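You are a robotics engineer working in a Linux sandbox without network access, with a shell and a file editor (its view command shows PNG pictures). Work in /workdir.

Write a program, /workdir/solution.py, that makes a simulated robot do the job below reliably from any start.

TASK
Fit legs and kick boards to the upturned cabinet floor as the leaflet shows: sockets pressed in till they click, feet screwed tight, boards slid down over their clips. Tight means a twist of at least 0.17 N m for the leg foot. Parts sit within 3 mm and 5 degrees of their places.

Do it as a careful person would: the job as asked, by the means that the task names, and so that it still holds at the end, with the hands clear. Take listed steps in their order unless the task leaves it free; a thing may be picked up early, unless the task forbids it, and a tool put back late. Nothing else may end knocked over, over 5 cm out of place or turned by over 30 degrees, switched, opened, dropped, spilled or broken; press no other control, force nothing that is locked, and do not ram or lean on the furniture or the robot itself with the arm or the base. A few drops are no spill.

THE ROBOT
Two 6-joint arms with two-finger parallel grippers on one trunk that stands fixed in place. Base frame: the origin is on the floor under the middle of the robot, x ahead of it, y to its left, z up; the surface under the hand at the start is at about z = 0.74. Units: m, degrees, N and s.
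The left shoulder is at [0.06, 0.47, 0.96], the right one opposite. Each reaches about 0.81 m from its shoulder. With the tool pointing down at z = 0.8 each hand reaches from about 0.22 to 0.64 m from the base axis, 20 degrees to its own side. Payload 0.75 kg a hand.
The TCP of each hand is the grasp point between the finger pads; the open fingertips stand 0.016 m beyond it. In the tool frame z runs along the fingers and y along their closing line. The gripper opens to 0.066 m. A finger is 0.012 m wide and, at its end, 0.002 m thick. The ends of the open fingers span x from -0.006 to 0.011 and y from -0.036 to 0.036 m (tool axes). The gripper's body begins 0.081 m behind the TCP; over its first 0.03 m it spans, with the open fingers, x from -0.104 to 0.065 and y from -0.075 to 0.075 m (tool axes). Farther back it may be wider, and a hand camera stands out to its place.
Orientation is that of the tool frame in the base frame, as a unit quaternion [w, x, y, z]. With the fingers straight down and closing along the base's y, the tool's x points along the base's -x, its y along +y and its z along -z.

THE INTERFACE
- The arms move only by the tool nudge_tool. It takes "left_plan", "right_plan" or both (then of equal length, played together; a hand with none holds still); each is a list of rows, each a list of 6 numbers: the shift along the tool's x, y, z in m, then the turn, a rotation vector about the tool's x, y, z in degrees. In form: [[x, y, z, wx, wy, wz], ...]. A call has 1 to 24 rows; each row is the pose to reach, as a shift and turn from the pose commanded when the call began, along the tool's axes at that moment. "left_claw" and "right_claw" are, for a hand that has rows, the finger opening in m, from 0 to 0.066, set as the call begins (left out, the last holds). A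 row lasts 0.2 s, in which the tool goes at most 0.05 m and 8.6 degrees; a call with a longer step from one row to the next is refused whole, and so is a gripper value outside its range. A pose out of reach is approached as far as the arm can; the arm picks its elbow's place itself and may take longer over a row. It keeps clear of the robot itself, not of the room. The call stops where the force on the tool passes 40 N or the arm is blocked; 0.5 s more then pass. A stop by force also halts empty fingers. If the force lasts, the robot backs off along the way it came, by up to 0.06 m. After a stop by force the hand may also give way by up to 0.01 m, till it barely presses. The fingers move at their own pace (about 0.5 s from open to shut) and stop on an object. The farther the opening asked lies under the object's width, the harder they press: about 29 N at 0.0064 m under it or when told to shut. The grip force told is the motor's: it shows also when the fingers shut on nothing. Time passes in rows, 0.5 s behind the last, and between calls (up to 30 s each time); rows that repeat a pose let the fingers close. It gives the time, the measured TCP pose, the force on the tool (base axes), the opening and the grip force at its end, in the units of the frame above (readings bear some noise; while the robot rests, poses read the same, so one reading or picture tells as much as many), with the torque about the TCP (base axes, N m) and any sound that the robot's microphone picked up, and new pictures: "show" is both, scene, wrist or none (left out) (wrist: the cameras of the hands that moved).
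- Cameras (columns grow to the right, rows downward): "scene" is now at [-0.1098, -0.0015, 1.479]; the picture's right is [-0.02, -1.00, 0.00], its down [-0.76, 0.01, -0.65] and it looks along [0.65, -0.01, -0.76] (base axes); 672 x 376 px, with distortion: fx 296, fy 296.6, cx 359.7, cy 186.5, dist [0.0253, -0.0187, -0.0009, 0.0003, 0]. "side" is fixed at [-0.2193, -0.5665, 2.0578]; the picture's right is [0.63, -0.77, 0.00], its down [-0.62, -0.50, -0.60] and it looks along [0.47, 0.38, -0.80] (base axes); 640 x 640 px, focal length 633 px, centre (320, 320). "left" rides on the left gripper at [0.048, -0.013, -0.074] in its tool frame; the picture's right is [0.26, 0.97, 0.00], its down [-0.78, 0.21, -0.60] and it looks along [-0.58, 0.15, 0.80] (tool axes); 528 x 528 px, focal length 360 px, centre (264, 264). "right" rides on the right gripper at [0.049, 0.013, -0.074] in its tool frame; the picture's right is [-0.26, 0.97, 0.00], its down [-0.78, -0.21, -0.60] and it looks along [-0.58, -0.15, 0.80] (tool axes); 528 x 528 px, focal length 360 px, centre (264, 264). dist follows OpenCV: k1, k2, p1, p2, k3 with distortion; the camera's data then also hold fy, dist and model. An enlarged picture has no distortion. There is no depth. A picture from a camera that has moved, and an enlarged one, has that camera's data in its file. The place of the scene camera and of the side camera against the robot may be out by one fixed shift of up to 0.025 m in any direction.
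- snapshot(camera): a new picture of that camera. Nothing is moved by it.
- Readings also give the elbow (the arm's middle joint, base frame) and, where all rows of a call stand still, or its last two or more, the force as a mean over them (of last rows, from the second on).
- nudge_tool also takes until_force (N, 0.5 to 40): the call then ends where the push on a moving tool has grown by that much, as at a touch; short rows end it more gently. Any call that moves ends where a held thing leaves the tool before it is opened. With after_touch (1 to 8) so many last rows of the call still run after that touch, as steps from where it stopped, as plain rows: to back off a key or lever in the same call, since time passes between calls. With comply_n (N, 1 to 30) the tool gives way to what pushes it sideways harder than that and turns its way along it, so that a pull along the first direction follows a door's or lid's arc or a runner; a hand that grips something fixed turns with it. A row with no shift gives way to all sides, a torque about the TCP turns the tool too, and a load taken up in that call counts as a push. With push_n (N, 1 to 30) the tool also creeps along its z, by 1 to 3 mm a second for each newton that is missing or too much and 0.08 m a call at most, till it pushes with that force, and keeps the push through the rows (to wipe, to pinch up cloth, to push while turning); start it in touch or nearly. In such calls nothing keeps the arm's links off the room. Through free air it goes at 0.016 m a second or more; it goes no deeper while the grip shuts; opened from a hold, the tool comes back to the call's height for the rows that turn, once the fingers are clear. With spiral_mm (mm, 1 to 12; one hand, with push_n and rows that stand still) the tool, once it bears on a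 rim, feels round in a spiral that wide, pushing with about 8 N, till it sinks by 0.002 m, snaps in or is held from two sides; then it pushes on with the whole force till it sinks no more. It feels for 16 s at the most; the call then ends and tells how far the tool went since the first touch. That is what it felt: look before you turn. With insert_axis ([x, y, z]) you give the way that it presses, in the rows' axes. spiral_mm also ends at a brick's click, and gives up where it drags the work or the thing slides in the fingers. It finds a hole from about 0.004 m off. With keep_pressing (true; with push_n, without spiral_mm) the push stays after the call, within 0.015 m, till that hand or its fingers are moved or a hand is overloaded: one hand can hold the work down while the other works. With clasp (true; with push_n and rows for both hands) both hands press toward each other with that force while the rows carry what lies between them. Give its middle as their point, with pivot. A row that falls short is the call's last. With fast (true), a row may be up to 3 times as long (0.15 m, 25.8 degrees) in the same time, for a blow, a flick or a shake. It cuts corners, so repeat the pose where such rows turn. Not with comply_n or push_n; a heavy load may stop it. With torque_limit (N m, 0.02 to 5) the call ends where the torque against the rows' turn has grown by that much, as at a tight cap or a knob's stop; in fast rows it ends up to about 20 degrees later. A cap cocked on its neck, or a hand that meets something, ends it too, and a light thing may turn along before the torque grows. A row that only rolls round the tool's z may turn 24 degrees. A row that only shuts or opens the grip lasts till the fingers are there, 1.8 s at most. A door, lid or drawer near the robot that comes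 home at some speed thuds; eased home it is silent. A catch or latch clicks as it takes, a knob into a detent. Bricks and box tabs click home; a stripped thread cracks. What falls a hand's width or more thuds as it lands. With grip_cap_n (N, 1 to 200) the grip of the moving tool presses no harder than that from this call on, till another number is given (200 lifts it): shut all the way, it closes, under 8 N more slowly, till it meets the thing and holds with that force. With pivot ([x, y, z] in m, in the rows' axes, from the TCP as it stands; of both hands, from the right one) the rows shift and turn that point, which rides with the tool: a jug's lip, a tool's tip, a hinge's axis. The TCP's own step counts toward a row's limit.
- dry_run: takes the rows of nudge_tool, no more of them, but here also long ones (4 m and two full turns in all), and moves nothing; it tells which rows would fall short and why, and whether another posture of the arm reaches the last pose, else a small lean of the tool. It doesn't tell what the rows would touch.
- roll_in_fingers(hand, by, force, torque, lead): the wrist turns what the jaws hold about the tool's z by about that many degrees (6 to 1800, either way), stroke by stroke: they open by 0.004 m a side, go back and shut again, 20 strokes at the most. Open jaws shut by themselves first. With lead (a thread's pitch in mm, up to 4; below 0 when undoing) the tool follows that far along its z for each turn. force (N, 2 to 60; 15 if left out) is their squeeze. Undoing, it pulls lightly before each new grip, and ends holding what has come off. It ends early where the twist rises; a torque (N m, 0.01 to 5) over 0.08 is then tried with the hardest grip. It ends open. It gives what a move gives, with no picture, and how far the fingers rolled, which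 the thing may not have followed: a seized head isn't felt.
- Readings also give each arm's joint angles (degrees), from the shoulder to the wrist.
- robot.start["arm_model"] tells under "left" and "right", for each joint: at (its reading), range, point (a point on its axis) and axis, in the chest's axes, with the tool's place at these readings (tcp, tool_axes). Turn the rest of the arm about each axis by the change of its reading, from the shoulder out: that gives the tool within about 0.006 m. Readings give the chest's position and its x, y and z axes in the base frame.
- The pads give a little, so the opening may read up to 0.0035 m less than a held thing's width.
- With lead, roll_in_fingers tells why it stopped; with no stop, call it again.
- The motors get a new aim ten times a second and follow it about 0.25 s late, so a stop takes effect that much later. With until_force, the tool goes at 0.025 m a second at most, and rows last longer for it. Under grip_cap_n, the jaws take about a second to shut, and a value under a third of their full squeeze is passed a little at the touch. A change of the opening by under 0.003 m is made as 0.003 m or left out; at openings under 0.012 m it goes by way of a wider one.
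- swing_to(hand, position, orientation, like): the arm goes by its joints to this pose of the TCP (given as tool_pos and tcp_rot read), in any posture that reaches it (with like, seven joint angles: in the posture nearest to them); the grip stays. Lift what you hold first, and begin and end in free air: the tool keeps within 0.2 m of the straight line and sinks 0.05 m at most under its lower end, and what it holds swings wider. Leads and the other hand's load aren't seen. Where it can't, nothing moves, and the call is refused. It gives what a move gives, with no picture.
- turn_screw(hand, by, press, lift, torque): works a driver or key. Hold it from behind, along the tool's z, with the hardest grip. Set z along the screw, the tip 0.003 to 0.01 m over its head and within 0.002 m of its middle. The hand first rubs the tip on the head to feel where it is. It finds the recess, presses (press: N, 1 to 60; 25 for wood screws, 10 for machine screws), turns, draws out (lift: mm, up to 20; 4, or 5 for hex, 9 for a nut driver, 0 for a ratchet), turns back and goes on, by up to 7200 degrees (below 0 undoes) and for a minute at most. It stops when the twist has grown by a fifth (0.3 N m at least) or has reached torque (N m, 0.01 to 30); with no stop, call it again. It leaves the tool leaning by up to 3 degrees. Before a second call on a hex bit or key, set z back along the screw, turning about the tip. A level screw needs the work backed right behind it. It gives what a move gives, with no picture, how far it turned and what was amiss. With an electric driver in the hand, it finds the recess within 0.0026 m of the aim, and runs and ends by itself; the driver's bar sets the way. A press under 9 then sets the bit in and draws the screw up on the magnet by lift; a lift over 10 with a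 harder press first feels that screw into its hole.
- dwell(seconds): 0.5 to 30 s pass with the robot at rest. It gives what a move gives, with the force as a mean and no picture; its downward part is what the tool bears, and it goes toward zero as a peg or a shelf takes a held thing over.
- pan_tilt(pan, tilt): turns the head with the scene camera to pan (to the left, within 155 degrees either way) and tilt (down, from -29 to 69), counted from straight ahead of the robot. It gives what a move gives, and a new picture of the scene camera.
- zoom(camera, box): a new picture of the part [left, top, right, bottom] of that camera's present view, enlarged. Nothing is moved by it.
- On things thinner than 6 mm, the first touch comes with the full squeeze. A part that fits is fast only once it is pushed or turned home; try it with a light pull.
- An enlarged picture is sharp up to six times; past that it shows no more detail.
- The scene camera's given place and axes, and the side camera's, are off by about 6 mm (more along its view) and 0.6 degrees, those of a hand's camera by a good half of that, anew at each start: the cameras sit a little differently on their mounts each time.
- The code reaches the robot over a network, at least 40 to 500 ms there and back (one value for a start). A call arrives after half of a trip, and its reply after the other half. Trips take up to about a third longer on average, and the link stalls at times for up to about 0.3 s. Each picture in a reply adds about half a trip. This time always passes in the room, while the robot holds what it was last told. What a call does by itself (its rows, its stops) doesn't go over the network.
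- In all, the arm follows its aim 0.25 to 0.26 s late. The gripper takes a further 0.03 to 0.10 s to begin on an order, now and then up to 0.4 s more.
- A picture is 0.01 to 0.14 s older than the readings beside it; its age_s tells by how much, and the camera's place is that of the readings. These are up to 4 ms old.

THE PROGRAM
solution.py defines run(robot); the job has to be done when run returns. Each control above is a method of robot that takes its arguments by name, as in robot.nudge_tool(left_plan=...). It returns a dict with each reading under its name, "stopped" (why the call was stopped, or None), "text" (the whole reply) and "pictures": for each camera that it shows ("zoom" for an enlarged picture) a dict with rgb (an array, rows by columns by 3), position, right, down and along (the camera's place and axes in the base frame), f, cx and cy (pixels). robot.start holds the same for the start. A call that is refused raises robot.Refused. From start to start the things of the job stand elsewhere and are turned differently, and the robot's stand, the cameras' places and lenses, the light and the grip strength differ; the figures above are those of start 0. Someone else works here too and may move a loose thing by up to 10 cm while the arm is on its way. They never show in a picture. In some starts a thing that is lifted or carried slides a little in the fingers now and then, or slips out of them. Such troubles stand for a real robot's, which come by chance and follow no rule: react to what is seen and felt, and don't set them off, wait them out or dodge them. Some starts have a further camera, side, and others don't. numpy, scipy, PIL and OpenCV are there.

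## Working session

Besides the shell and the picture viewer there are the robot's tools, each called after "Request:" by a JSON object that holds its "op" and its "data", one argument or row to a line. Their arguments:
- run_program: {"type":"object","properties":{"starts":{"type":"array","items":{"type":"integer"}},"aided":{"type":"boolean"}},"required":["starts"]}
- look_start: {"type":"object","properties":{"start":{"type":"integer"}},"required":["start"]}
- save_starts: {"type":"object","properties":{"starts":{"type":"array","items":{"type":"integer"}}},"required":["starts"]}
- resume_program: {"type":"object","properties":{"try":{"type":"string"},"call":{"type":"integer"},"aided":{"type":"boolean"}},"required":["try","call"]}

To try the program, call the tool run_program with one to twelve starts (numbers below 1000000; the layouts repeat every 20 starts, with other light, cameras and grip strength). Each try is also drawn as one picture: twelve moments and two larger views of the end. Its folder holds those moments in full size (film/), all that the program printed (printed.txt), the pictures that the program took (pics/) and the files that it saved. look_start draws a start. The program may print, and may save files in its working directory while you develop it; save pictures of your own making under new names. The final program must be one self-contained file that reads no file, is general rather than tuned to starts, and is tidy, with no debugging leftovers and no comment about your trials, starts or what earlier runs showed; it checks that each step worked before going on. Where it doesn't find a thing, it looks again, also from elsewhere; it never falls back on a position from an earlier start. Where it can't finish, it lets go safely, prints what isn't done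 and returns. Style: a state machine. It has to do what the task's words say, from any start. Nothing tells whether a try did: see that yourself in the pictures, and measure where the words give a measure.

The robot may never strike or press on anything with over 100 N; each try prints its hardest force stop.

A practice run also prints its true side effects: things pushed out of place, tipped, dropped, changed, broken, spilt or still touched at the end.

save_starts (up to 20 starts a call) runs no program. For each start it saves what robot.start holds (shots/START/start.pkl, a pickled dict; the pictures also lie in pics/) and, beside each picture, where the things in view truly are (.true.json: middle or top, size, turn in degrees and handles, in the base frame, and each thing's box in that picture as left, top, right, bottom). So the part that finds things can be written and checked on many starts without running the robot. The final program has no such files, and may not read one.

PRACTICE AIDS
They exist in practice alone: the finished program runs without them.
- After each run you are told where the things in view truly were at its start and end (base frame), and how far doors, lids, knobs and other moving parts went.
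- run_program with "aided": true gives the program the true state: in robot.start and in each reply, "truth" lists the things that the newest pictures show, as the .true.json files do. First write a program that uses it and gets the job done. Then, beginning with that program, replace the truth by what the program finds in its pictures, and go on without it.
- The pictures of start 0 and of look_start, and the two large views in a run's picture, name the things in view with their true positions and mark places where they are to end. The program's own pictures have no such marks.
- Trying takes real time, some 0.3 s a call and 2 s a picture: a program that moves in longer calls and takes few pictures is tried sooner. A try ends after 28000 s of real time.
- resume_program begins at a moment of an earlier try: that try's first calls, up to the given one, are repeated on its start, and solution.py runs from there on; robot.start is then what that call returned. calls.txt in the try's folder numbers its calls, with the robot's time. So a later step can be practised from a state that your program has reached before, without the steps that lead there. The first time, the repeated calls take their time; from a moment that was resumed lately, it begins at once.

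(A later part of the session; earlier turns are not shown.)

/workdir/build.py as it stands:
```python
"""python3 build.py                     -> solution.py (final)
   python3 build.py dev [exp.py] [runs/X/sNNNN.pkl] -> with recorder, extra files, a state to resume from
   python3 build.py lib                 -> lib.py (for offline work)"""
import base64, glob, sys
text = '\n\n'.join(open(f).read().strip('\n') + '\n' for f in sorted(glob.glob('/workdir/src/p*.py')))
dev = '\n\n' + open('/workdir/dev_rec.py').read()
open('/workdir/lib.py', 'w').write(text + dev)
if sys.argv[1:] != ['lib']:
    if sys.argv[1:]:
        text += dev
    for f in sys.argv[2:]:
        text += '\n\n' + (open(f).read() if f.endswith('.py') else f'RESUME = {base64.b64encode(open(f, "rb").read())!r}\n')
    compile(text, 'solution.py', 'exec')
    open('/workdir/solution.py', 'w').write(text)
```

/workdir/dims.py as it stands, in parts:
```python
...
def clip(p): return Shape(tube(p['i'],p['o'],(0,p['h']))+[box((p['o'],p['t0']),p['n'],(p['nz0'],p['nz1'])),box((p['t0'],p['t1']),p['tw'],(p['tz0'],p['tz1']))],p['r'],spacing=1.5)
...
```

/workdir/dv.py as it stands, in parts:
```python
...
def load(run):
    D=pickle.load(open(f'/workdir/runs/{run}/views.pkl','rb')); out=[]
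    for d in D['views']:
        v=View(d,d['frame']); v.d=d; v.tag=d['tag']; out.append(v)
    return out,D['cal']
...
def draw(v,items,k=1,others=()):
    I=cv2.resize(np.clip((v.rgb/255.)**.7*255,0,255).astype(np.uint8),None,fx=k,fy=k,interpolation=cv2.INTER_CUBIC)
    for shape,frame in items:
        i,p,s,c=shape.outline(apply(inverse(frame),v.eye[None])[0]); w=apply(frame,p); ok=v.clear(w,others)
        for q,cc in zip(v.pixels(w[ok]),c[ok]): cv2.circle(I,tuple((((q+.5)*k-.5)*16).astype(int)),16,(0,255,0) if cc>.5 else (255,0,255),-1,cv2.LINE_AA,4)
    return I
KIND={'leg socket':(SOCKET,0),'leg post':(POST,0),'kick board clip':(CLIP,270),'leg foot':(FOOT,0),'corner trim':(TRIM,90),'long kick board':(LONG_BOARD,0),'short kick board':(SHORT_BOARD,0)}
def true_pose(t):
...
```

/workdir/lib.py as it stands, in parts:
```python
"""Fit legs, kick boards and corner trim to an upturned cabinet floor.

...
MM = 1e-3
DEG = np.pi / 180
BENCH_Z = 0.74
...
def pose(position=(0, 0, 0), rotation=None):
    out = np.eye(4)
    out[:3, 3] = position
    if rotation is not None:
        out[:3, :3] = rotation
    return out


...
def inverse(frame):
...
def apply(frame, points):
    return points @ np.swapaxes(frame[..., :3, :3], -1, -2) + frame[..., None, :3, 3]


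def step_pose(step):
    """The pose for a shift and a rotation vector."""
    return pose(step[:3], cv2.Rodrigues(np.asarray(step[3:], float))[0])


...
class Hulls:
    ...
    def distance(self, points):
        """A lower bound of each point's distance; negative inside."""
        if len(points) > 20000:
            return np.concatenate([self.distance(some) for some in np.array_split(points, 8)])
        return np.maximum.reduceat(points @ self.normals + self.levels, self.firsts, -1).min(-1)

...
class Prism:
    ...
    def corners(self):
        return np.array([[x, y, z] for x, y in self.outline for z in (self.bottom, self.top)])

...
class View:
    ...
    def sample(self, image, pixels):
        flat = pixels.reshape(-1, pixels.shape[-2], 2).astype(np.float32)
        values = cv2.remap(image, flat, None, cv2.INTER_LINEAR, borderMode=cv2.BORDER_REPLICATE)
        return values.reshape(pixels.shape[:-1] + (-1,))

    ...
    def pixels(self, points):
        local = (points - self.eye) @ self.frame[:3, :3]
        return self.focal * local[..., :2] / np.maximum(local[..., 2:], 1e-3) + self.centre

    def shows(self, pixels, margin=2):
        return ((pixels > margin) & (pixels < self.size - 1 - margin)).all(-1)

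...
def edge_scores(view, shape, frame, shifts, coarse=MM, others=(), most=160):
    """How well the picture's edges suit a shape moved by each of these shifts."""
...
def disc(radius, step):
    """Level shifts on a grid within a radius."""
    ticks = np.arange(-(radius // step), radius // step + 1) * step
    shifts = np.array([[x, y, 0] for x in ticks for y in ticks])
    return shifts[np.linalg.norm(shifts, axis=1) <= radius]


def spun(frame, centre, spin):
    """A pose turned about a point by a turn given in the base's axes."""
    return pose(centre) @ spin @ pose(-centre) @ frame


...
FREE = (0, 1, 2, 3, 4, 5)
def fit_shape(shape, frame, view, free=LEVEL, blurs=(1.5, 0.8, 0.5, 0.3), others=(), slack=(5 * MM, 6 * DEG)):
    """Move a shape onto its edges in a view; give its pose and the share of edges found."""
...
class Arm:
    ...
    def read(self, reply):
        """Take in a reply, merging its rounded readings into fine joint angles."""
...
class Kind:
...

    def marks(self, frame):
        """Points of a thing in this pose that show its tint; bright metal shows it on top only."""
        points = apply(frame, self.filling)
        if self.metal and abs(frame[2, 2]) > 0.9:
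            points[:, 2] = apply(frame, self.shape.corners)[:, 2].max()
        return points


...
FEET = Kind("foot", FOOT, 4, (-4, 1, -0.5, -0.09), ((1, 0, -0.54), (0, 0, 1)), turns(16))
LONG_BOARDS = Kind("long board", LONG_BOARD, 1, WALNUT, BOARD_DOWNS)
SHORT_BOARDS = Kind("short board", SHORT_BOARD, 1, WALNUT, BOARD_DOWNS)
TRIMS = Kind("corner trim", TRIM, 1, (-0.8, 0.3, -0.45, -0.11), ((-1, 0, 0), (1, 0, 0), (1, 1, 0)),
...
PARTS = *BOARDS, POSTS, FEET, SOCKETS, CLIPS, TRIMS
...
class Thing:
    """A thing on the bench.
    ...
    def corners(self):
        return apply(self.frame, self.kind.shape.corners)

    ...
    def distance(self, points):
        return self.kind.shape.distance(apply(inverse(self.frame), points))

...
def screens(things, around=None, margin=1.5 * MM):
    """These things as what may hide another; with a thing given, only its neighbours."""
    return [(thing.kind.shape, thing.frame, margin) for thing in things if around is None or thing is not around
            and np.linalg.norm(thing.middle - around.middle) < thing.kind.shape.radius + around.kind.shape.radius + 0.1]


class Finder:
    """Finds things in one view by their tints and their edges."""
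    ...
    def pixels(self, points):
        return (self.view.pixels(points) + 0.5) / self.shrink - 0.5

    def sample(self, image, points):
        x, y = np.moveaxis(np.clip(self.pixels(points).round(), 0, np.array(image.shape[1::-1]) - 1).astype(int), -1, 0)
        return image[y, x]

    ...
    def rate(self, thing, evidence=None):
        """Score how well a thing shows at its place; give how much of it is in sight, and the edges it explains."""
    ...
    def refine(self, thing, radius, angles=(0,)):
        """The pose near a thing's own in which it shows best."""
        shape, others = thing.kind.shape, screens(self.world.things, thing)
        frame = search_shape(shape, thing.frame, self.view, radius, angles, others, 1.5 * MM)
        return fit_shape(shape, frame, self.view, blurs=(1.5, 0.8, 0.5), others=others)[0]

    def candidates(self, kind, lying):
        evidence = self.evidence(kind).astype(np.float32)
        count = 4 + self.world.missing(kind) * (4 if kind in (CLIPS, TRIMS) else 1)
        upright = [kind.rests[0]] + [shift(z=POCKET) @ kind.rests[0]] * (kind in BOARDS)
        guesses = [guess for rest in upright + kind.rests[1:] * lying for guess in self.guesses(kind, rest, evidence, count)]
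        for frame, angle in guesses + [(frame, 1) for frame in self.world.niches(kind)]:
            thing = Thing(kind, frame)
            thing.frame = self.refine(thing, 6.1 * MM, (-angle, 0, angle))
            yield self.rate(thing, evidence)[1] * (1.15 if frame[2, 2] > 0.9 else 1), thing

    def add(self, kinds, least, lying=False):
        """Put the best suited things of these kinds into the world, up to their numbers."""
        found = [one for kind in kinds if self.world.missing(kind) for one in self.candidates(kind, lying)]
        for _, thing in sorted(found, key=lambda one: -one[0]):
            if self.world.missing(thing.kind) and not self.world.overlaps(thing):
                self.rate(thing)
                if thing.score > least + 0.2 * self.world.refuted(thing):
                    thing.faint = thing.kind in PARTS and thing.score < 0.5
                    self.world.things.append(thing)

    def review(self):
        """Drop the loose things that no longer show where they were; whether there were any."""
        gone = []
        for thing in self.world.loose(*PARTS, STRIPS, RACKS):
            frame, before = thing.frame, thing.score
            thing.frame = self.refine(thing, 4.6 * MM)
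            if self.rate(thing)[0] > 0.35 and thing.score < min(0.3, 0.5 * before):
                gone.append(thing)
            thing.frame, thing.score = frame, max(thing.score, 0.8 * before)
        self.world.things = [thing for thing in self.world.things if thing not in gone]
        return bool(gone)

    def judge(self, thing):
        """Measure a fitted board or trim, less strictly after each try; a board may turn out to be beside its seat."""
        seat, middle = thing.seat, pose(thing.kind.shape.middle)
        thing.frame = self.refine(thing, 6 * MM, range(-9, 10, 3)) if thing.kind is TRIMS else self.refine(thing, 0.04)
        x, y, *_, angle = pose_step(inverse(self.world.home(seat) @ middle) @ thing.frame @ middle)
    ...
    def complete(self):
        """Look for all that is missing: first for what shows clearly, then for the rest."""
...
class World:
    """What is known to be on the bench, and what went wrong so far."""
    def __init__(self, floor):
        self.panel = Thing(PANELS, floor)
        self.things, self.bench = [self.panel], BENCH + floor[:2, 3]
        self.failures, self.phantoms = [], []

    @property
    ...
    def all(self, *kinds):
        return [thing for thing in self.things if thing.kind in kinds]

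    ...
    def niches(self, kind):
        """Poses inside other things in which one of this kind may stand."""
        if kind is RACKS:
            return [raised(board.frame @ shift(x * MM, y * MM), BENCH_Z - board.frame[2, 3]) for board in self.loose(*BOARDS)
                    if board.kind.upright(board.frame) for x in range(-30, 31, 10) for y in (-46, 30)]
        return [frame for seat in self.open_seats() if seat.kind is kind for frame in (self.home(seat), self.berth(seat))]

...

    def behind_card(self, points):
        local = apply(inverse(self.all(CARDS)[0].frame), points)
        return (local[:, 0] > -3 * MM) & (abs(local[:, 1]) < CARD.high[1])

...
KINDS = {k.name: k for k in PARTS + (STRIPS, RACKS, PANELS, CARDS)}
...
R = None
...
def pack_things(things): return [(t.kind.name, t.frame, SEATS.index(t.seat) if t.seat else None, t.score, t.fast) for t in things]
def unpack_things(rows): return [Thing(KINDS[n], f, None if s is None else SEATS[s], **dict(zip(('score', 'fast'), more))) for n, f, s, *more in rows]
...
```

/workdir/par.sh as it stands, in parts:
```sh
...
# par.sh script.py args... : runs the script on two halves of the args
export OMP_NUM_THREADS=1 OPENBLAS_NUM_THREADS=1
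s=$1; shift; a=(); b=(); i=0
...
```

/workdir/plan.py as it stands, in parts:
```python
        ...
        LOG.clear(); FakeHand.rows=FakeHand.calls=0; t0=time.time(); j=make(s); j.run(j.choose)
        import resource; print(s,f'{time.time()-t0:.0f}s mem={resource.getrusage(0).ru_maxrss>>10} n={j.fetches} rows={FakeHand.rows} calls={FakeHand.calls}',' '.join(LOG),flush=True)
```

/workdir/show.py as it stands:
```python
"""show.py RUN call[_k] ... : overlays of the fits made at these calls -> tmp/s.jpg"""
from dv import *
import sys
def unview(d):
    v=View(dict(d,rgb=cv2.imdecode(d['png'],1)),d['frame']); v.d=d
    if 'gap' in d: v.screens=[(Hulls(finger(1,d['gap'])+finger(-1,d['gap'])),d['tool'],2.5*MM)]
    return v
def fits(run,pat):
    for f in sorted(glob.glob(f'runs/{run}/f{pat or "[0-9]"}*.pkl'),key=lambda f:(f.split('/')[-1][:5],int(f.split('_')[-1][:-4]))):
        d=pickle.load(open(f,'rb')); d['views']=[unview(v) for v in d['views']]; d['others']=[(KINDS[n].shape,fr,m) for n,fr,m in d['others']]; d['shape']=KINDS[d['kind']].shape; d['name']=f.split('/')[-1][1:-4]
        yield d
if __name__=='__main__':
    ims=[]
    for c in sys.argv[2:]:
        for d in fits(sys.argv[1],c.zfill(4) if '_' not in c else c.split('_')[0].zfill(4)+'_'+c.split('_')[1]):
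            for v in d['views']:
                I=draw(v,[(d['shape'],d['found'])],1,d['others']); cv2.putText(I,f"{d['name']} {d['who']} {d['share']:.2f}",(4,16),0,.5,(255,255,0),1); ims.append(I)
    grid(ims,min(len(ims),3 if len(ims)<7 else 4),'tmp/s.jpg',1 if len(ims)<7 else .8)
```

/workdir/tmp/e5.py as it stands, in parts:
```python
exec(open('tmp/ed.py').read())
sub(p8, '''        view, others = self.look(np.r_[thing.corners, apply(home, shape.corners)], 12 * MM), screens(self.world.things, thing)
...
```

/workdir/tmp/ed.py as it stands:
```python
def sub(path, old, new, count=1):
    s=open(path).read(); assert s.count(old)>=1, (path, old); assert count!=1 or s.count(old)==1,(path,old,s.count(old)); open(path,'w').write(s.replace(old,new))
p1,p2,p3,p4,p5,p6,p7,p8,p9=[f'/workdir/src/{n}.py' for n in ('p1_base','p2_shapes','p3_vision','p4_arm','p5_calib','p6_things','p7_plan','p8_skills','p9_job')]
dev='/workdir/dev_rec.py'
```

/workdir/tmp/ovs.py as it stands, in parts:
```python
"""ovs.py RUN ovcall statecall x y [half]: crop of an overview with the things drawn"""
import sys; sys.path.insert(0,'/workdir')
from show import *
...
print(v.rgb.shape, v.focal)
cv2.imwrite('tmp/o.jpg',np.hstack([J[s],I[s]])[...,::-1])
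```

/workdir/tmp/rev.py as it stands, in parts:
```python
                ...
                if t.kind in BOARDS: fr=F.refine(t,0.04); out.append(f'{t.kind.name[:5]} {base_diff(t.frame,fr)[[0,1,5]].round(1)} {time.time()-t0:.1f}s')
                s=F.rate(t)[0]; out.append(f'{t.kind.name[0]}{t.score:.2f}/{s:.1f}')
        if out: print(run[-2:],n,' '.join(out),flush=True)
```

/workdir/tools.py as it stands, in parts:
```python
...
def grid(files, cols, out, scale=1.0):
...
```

```bash
cd /workdir && cat > tmp/drops.py <<'E'
import sys; sys.path.insert(0,'/workdir')
from show import *
NAME={'socket':'leg socket','post':'leg post','clip':'kick board clip','foot':'leg foot','corner trim':'corner trim','long board':'long kick board','short board':'short kick board'}
def mkworld(d):
    T=unpack_things(d['things']); W=World(T[0].frame); W.things+=T[1:]; W.bench=d['bench']; return W
def cases():
    for f in sorted(glob.glob('runs/033_start*/d*.pkl'),key=lambda f:(int(f.split('start')[1].split('/')[0]),f)):
        d=pickle.load(open(f,'rb')); d['id']=f.split('start')[1].replace('/d0','-')[:-4]; yield d
def tile(d,v,things,label,centre,h=95,size=250):
    c=v.pixels(np.array([centre]))[0].astype(int)
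    I=draw(v,[(t.kind.shape,t.frame) for t in things],2); I=cv2.copyMakeBorder(I,2*h,2*h,2*h,2*h,0)
    c=np.clip(c,0,v.size-1)
    I=cv2.resize(I[2*c[1]:2*c[1]+4*h,2*c[0]:2*c[0]+4*h],(size,size),interpolation=cv2.INTER_AREA)
    cv2.putText(I,label,(2,12),0,.42,(255,255,0),1); return I
if __name__=='__main__':
    ims=[]
    for d in cases():
        v=unview(d['view']); B=mkworld(d['before']); A=mkworld(d['after'])
        new=[t for t in A.things if t.kind.name==d['kind'] and not any(np.allclose(t.frame,b.frame) for b in B.things)]
        ims.append(tile(d,v,new,f"{d['id']} {d['kind'][:5]} "+' '.join(f'{t.score:.2f}' for t in new),new[0].middle if new else [*d['place'][:2],.76],95 if 'board' in d['kind'] or not new else 55))
    print(len(ims)); grid(ims[:42],7,'tmp/s.jpg',1); grid(ims[42:],7,'tmp/o.jpg',1)
E
python3 tmp/drops.py; grep -h "Setback\|Traceback" runs/033_*/o.txt | cut -c1-120 | sort -k2 | head -30; tail -12 runs/033_start11/o.txt
```

```text
80
[196] >>> Setback: a long board is not where it was
[122] >>> Setback: a socket is not where it was
[162] >>> Setback: the right arm was stopped in row 13 (right hand): the held thing left the tool; the commanded pose is
[176]   NEW [('post', 353, -49, 0.76, 'LYING')] missing []
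[178]   seen [ 0.2  0.4  0.3 -0.3  0.9 -0.1] 0.77
[179]     free [-1.8 -2.2 -0.1 -0.1 -0.  -0.1] [-0. -0.  1.]
[180]     free [-0.7  0.5 -0.4 -0.  -0.1  0.1] [1. 0. 2.]
[181]     free [-0.2  0.7 -0.1  0.1  0.1 -0.1] [-1. -0.  1.]
[185]    !! nudge_tool thud None
[187] >>> DROPPED socket [391.  52. 920.]
[194]   NEW [('socket', 360, 179, 0.67, 'LYING')] missing []
[196] >>> Setback: a long board is not where it was
[206]   GONE [('rack', [449.0, -490.0], np.float64(0.47))]
[206]   NEW [] missing ['long board']
[206] END t=358 real=544/305
```

View /workdir/tmp/s.jpg

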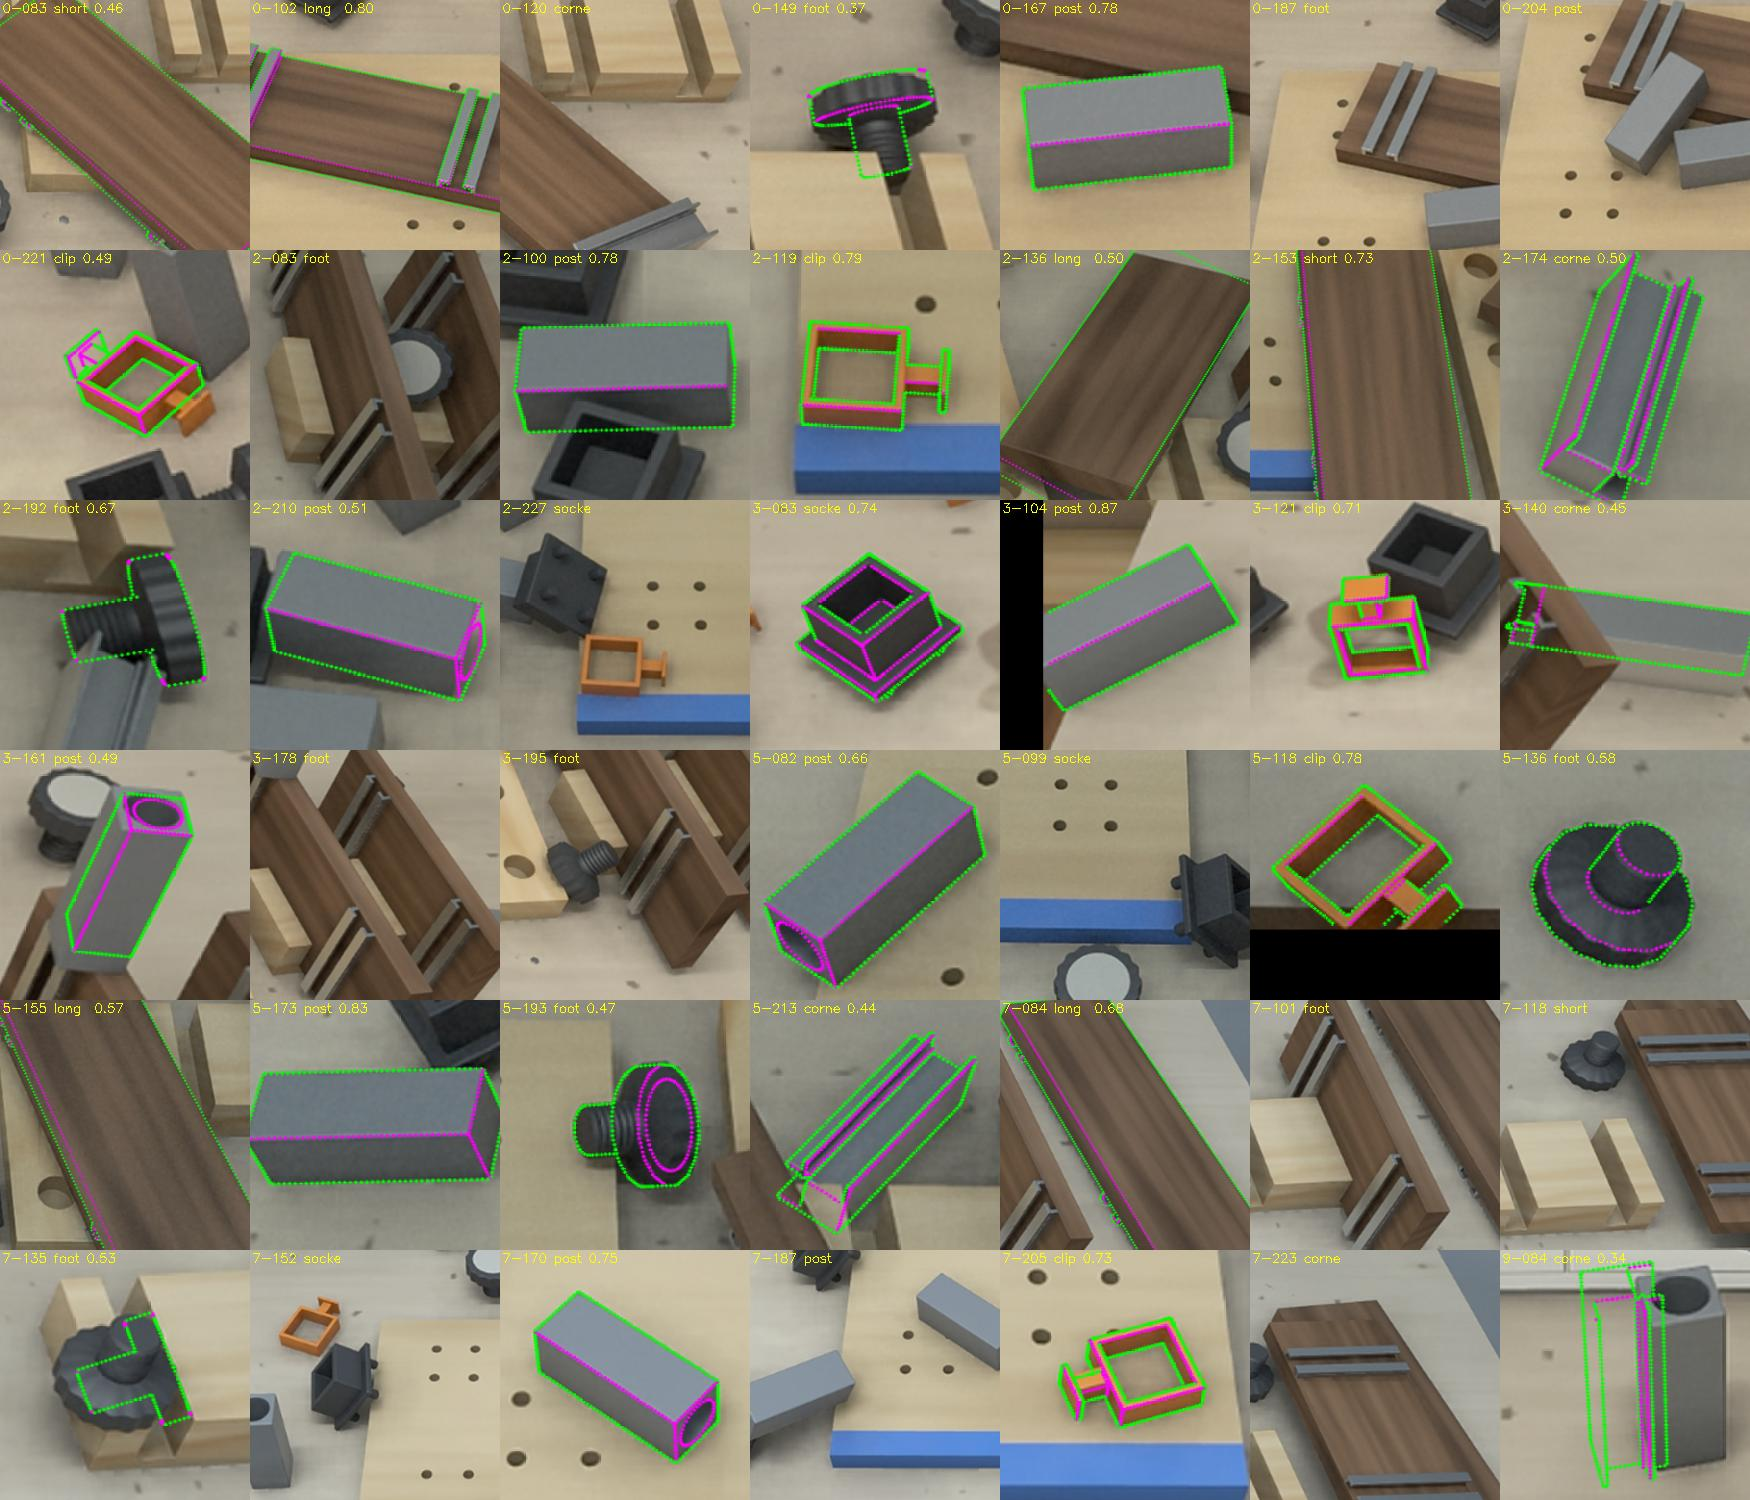

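View /workdir/tmp/o.jpg

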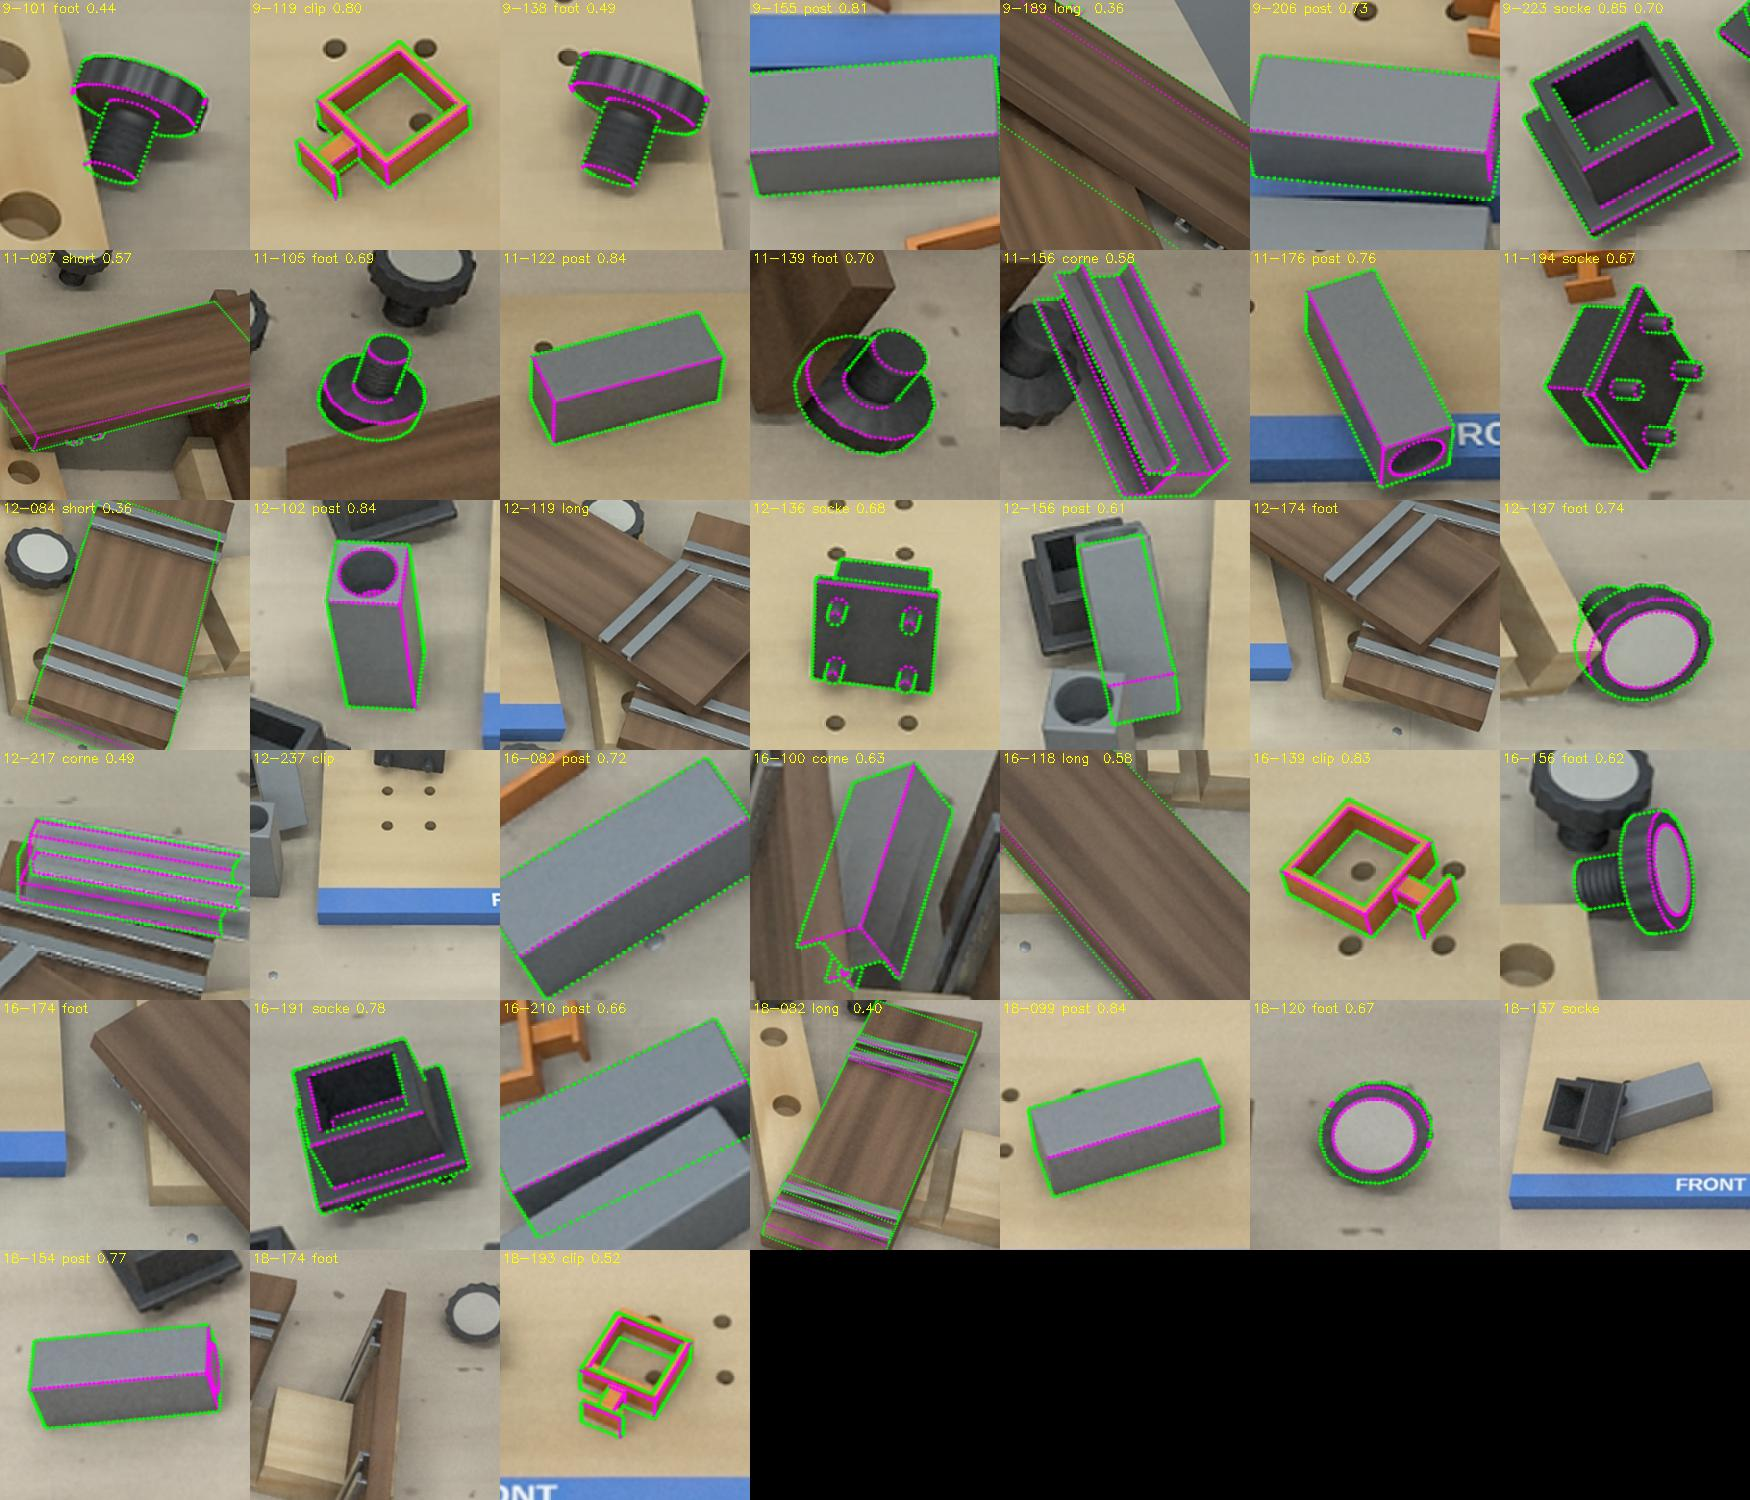

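```bash
cd /workdir && cp -r src tmp/src_run032 && nproc && cat par.sh && cat > tmp/e6.py <<'E'
exec(open('tmp/ed.py').read())
sub(p6,'''            thing.frame = self.refine(thing, 6.1 * MM, (-angle, 0, angle))
            yield self.rate(thing, evidence)[1] * (1.15 if frame[2, 2] > 0.9 else 1), thing
''','''            thing.frame = self.refine(thing, 6.1 * MM, (-angle, 0, angle))
            found.append((self.rate(thing, evidence)[1] * (1.15 if frame[2, 2] > 0.9 else 1), thing))
        if lying and self.world.failures and guesses and max(found, key=lambda one: one[0])[1].score < 0.7:
            propped = self.propped(kind, [frame for frame, _ in guesses], evidence)
            found += [(0.92 * self.rate(thing, evidence)[1], thing) for thing in propped]
        return found

    def propped(self, kind, frames, evidence):
        """Parts at any slant, bred from these poses over a few generations to suit the picture."""
        shape, world, view = kind.shape, self.world, self.view
        for spread, coarse, kept in ((40, 4, 24), (20, 3, 16), (10, 2.2, 10), (5, 1.5, 6)):
            rated, shifts = [], disc(5 * coarse * MM, coarse * MM)
            for number, frame in zip(range(30 * kept), itertools.cycle(frames)):
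                guess, spin = Thing(kind, frame), world.random.normal(0, spread * DEG * world.random.random(), 3)
                guess.frame = spun(frame, guess.middle, step_pose(np.r_[0, 0, 0, spin * (number >= len(frames))]))
                fills = self.sample(evidence, shifts[:, None] + apply(guess.frame, kind.filling)).mean(1)
                scores = edge_scores(view, shape, guess.frame, shifts, coarse * MM) * (1 + fills) ** 2
                rated.append((scores.max(), pose(shifts[scores.argmax()]) @ guess.frame))
            best = []
            for _, frame in sorted(rated, key=lambda one: -one[0]):
                if len(best) < kept and not any(kind.alike(frame, other, 3 * coarse * MM, 0.7 * spread) for other in best):
                    best.append(frame)
            frames = [landed for frame in best for landed in world.landings(kind, frame, view.eye)[:2]] or best
        for frame in frames:
            others = screens(world.all(*PARTS), Thing(kind, frame))
            frame = fit_shape(shape, frame, view, FREE, (2, 1.5, 1, 0.7), others)[0]
            for landed in world.landings(kind, frame, view.eye):
                yield Thing(kind, fit_shape(shape, landed, view, (0, 1, 3, 4, 5), (1.5, 0.8, 0.5), others)[0])
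''')
sub(p6,'''        for frame, angle in guesses + [(frame, 1) for frame in self.world.niches(kind)]:''','''        found = []
        for frame, angle in guesses + [(frame, 1) for frame in self.world.niches(kind)]:''')
sub(p6,'''    def marks(self, frame):''','''    def alike(self, frame, other, distance, degrees):
        """Whether two poses are within this distance and turn, for all that the part's symmetry shows."""
        apart = np.linalg.norm((frame - other)[:3] @ np.r_[self.shape.middle, 1])
        turned_by = max(((frame @ twin)[:3, :3] * other[:3, :3]).sum() for twin in self.twins)
        return apart < distance and turned_by > 1 + 2 * np.cos(degrees * DEG)

    def marks(self, frame):''')
sub(p6,'''        self.failures, self.phantoms = [], []
''','''        self.failures, self.phantoms, self.random = [], [], np.random.default_rng(0)
''')
sub(p6,'''    def behind_card(self, points):''','''    def landings(self, kind, frame, eye):
        """The poses along the line of sight in which a part at this slant bears on the bench or on a thing."""
        thing = Thing(kind, frame)
        ray = (thing.middle - eye) / (thing.middle - eye)[2]
        rises = BENCH_Z - thing.corners[:, 2].min() + np.arange(0, 0.12, 2 * MM)
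        points, free = apply(frame, kind.skin) + rises[:, None, None] * ray, np.ones(len(rises), bool)
        for shape, place, _ in screens(self.things, thing):
            free &= shape.distance(apply(inverse(place), points)).min(1) > -2 * MM
        return [pose(rise * ray) @ frame for rise in rises[free & ~np.r_[False, free[:-1]]]]

    def behind_card(self, points):''')
E
python3 tmp/e6.py && python3 build.py lib && cat > tmp/dtest.py <<'E'
import sys; sys.path.insert(0,'/workdir'); sys.path.insert(0,'/workdir/tmp')
import os; os.environ['OMP_NUM_THREADS']=os.environ['OPENBLAS_NUM_THREADS']='1'
from drops import *
import time, multiprocessing as mp
cv2.setNumThreads(1)
def one(d):
    v=unview(d['view']); W=mkworld(d['before']); W.failures=[1]; old=list(W.things); t0=time.time(); K=KINDS[d['kind']]
    counts={k:k.count for k in PARTS}
    for k in PARTS: k.count=len(W.all(k))+(k is K)
    f=Finder(v,W); f.review(); f.complete()
    for k in PARTS: k.count=counts[k]
    new=[t for t in W.things if t.kind is K and t not in old]
    tr=[np.array(t['centre']) for t in d['truth'] or [] if t['name']==NAME[d['kind']]]
    err=[min([np.linalg.norm(t.middle-c)*1e3 for c in tr],default=-1) for t in new]
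    label=f"{d['id']} {d['kind'][:5]} "+' '.join(f'{t.score:.2f} e{e:.0f}' for t,e in zip(new,err))
    return tile(d,v,new,label,new[0].middle if new else [*d['place'][:2],.76],150 if 'board' in d['kind'] else 95 if not new else 60), label+f' {time.time()-t0:.0f}s', (d['id'],pack_things(W.things),[W.things.index(t) for t in new])
HARD='0-083 0-120 0-149 0-187 0-204 0-221 2-083 2-136 2-153 2-210 2-227 3-140 3-161 3-195 5-099 5-155 5-193 5-213 7-118 7-135 7-152 7-187 9-084 9-101 9-138 9-189 11-087 12-084 12-119 12-156 12-217 16-118 18-082 18-137 18-193'.split()
if __name__=='__main__':
    ids=sys.argv[1:] or HARD
    C=[d for d in cases() if d['id'] in ids or ids==['all']]
    with mp.Pool(min(os.cpu_count(),8)) as p: R=p.map(one,C,1)
    print('; '.join(r[1] for r in R)); grid([r[0] for r in R[:42]],7,'tmp/s.jpg',1)
    if len(R)>42: grid([r[0] for r in R[42:]],7,'tmp/o.jpg',1)
    pickle.dump([r[2] for r in R],open('tmp/dfound.pkl','wb'))
E
time python3 tmp/dtest.py
```

```text
2
#!/bin/bash
# par.sh script.py args... : runs the script on two halves of the args
export OMP_NUM_THREADS=1 OPENBLAS_NUM_THREADS=1
s=$1; shift; a=(); b=(); i=0
for x in "$@"; do if (( i % 2 )); then b+=($x); else a+=($x); fi; i=$((i+1)); done
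python3 $s "${a[@]}" > tmp/o1 2>&1 & python3 $s "${b[@]}" > tmp/o2 2>&1; wait; cat tmp/o1 tmp/o2
0-083 short 0.78 e4 15s; 0-120 corne 0.48 e520 9s; 0-149 foot 0.73 e101 5s; 0-187 foot 0.68 e663 6s; 0-204 post 0.63 e372 5s; 0-221 clip 0.49 e12 2s; 2-083 foot 0.65 e3 5s; 2-136 long  0.77 e5 20s; 2-153 short 0.73 e1 41s; 2-210 post 0.66 e15 6s; 2-227 socke 0.41 e8 12s; 3-140 corne 0.45 e7 15s; 3-161 post 0.71 e17 6s; 3-195 foot 0.56 e11 6s; 5-099 socke 0.74 e3 6s; 5-155 long  0.85 e7 20s; 5-193 foot 0.71 e4 5s; 5-213 corne 0.53 e11 8s; 7-118 short 0.40 e200 7s; 7-135 foot 0.61 e4 4s; 7-152 socke 0.66 e2 5s; 7-187 post  3s; 9-084 corne 0.34 e549 12s; 9-101 foot 0.53 e6 5s; 9-138 foot 0.49 e167 4s; 9-189 long  0.50 e106 16s; 11-087 short 0.70 e83 19s; 12-084 short 0.71 e6 17s; 12-119 long  0.41 e43 28s; 12-156 post 0.66 e9 14s; 12-217 corne 0.57 e38 8s; 16-118 long  0.81 e3 16s; 18-082 long  0.61 e13 21s; 18-137 socke 0.69 e7 6s; 18-193 clip 0.66 e8 5s
real	3m12.223s
user	6m17.481s
sys	0m2.001s
```

```bash
cd /workdir && ls && wc -l src/*
```

```text
bore.py
build.py
cal0.py
cal1.py
cal2.py
cal3.py
cal4.py
cal5.py
carve.py
col.py
det.py
dev_rec.py
dims.py
dv.py
ev.sh
exp1.py
exp10.py
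exp11.py
exp12.py
exp13.py
exp14.py
exp15.py
exp16.py
exp17.py
exp18.py
exp2.py
exp3.py
exp4.py
exp5.py
exp6.py
exp7.py
exp8.py
exp9.py
explib.py
fixdims.py
ih.py
ih2.py
lg.py
lib.py
par.sh
pics
plan.py
reach.py
rg.sh
runs
shots
show.py
solution.py
src
srv0.py
srv1.py
srv2.py
start0
stiff.py
t1.py
tmp
tol.py
tools.py
tq.py
xlib.py
zb.py
zd.py
   108 src/p1_base.py
   171 src/p2_shapes.py
   255 src/p3_vision.py
   196 src/p4_arm.py
   126 src/p5_calib.py
   536 src/p6_things.py
   356 src/p7_plan.py
   603 src/p8_skills.py
   247 src/p9_job.py
  2598 total
```

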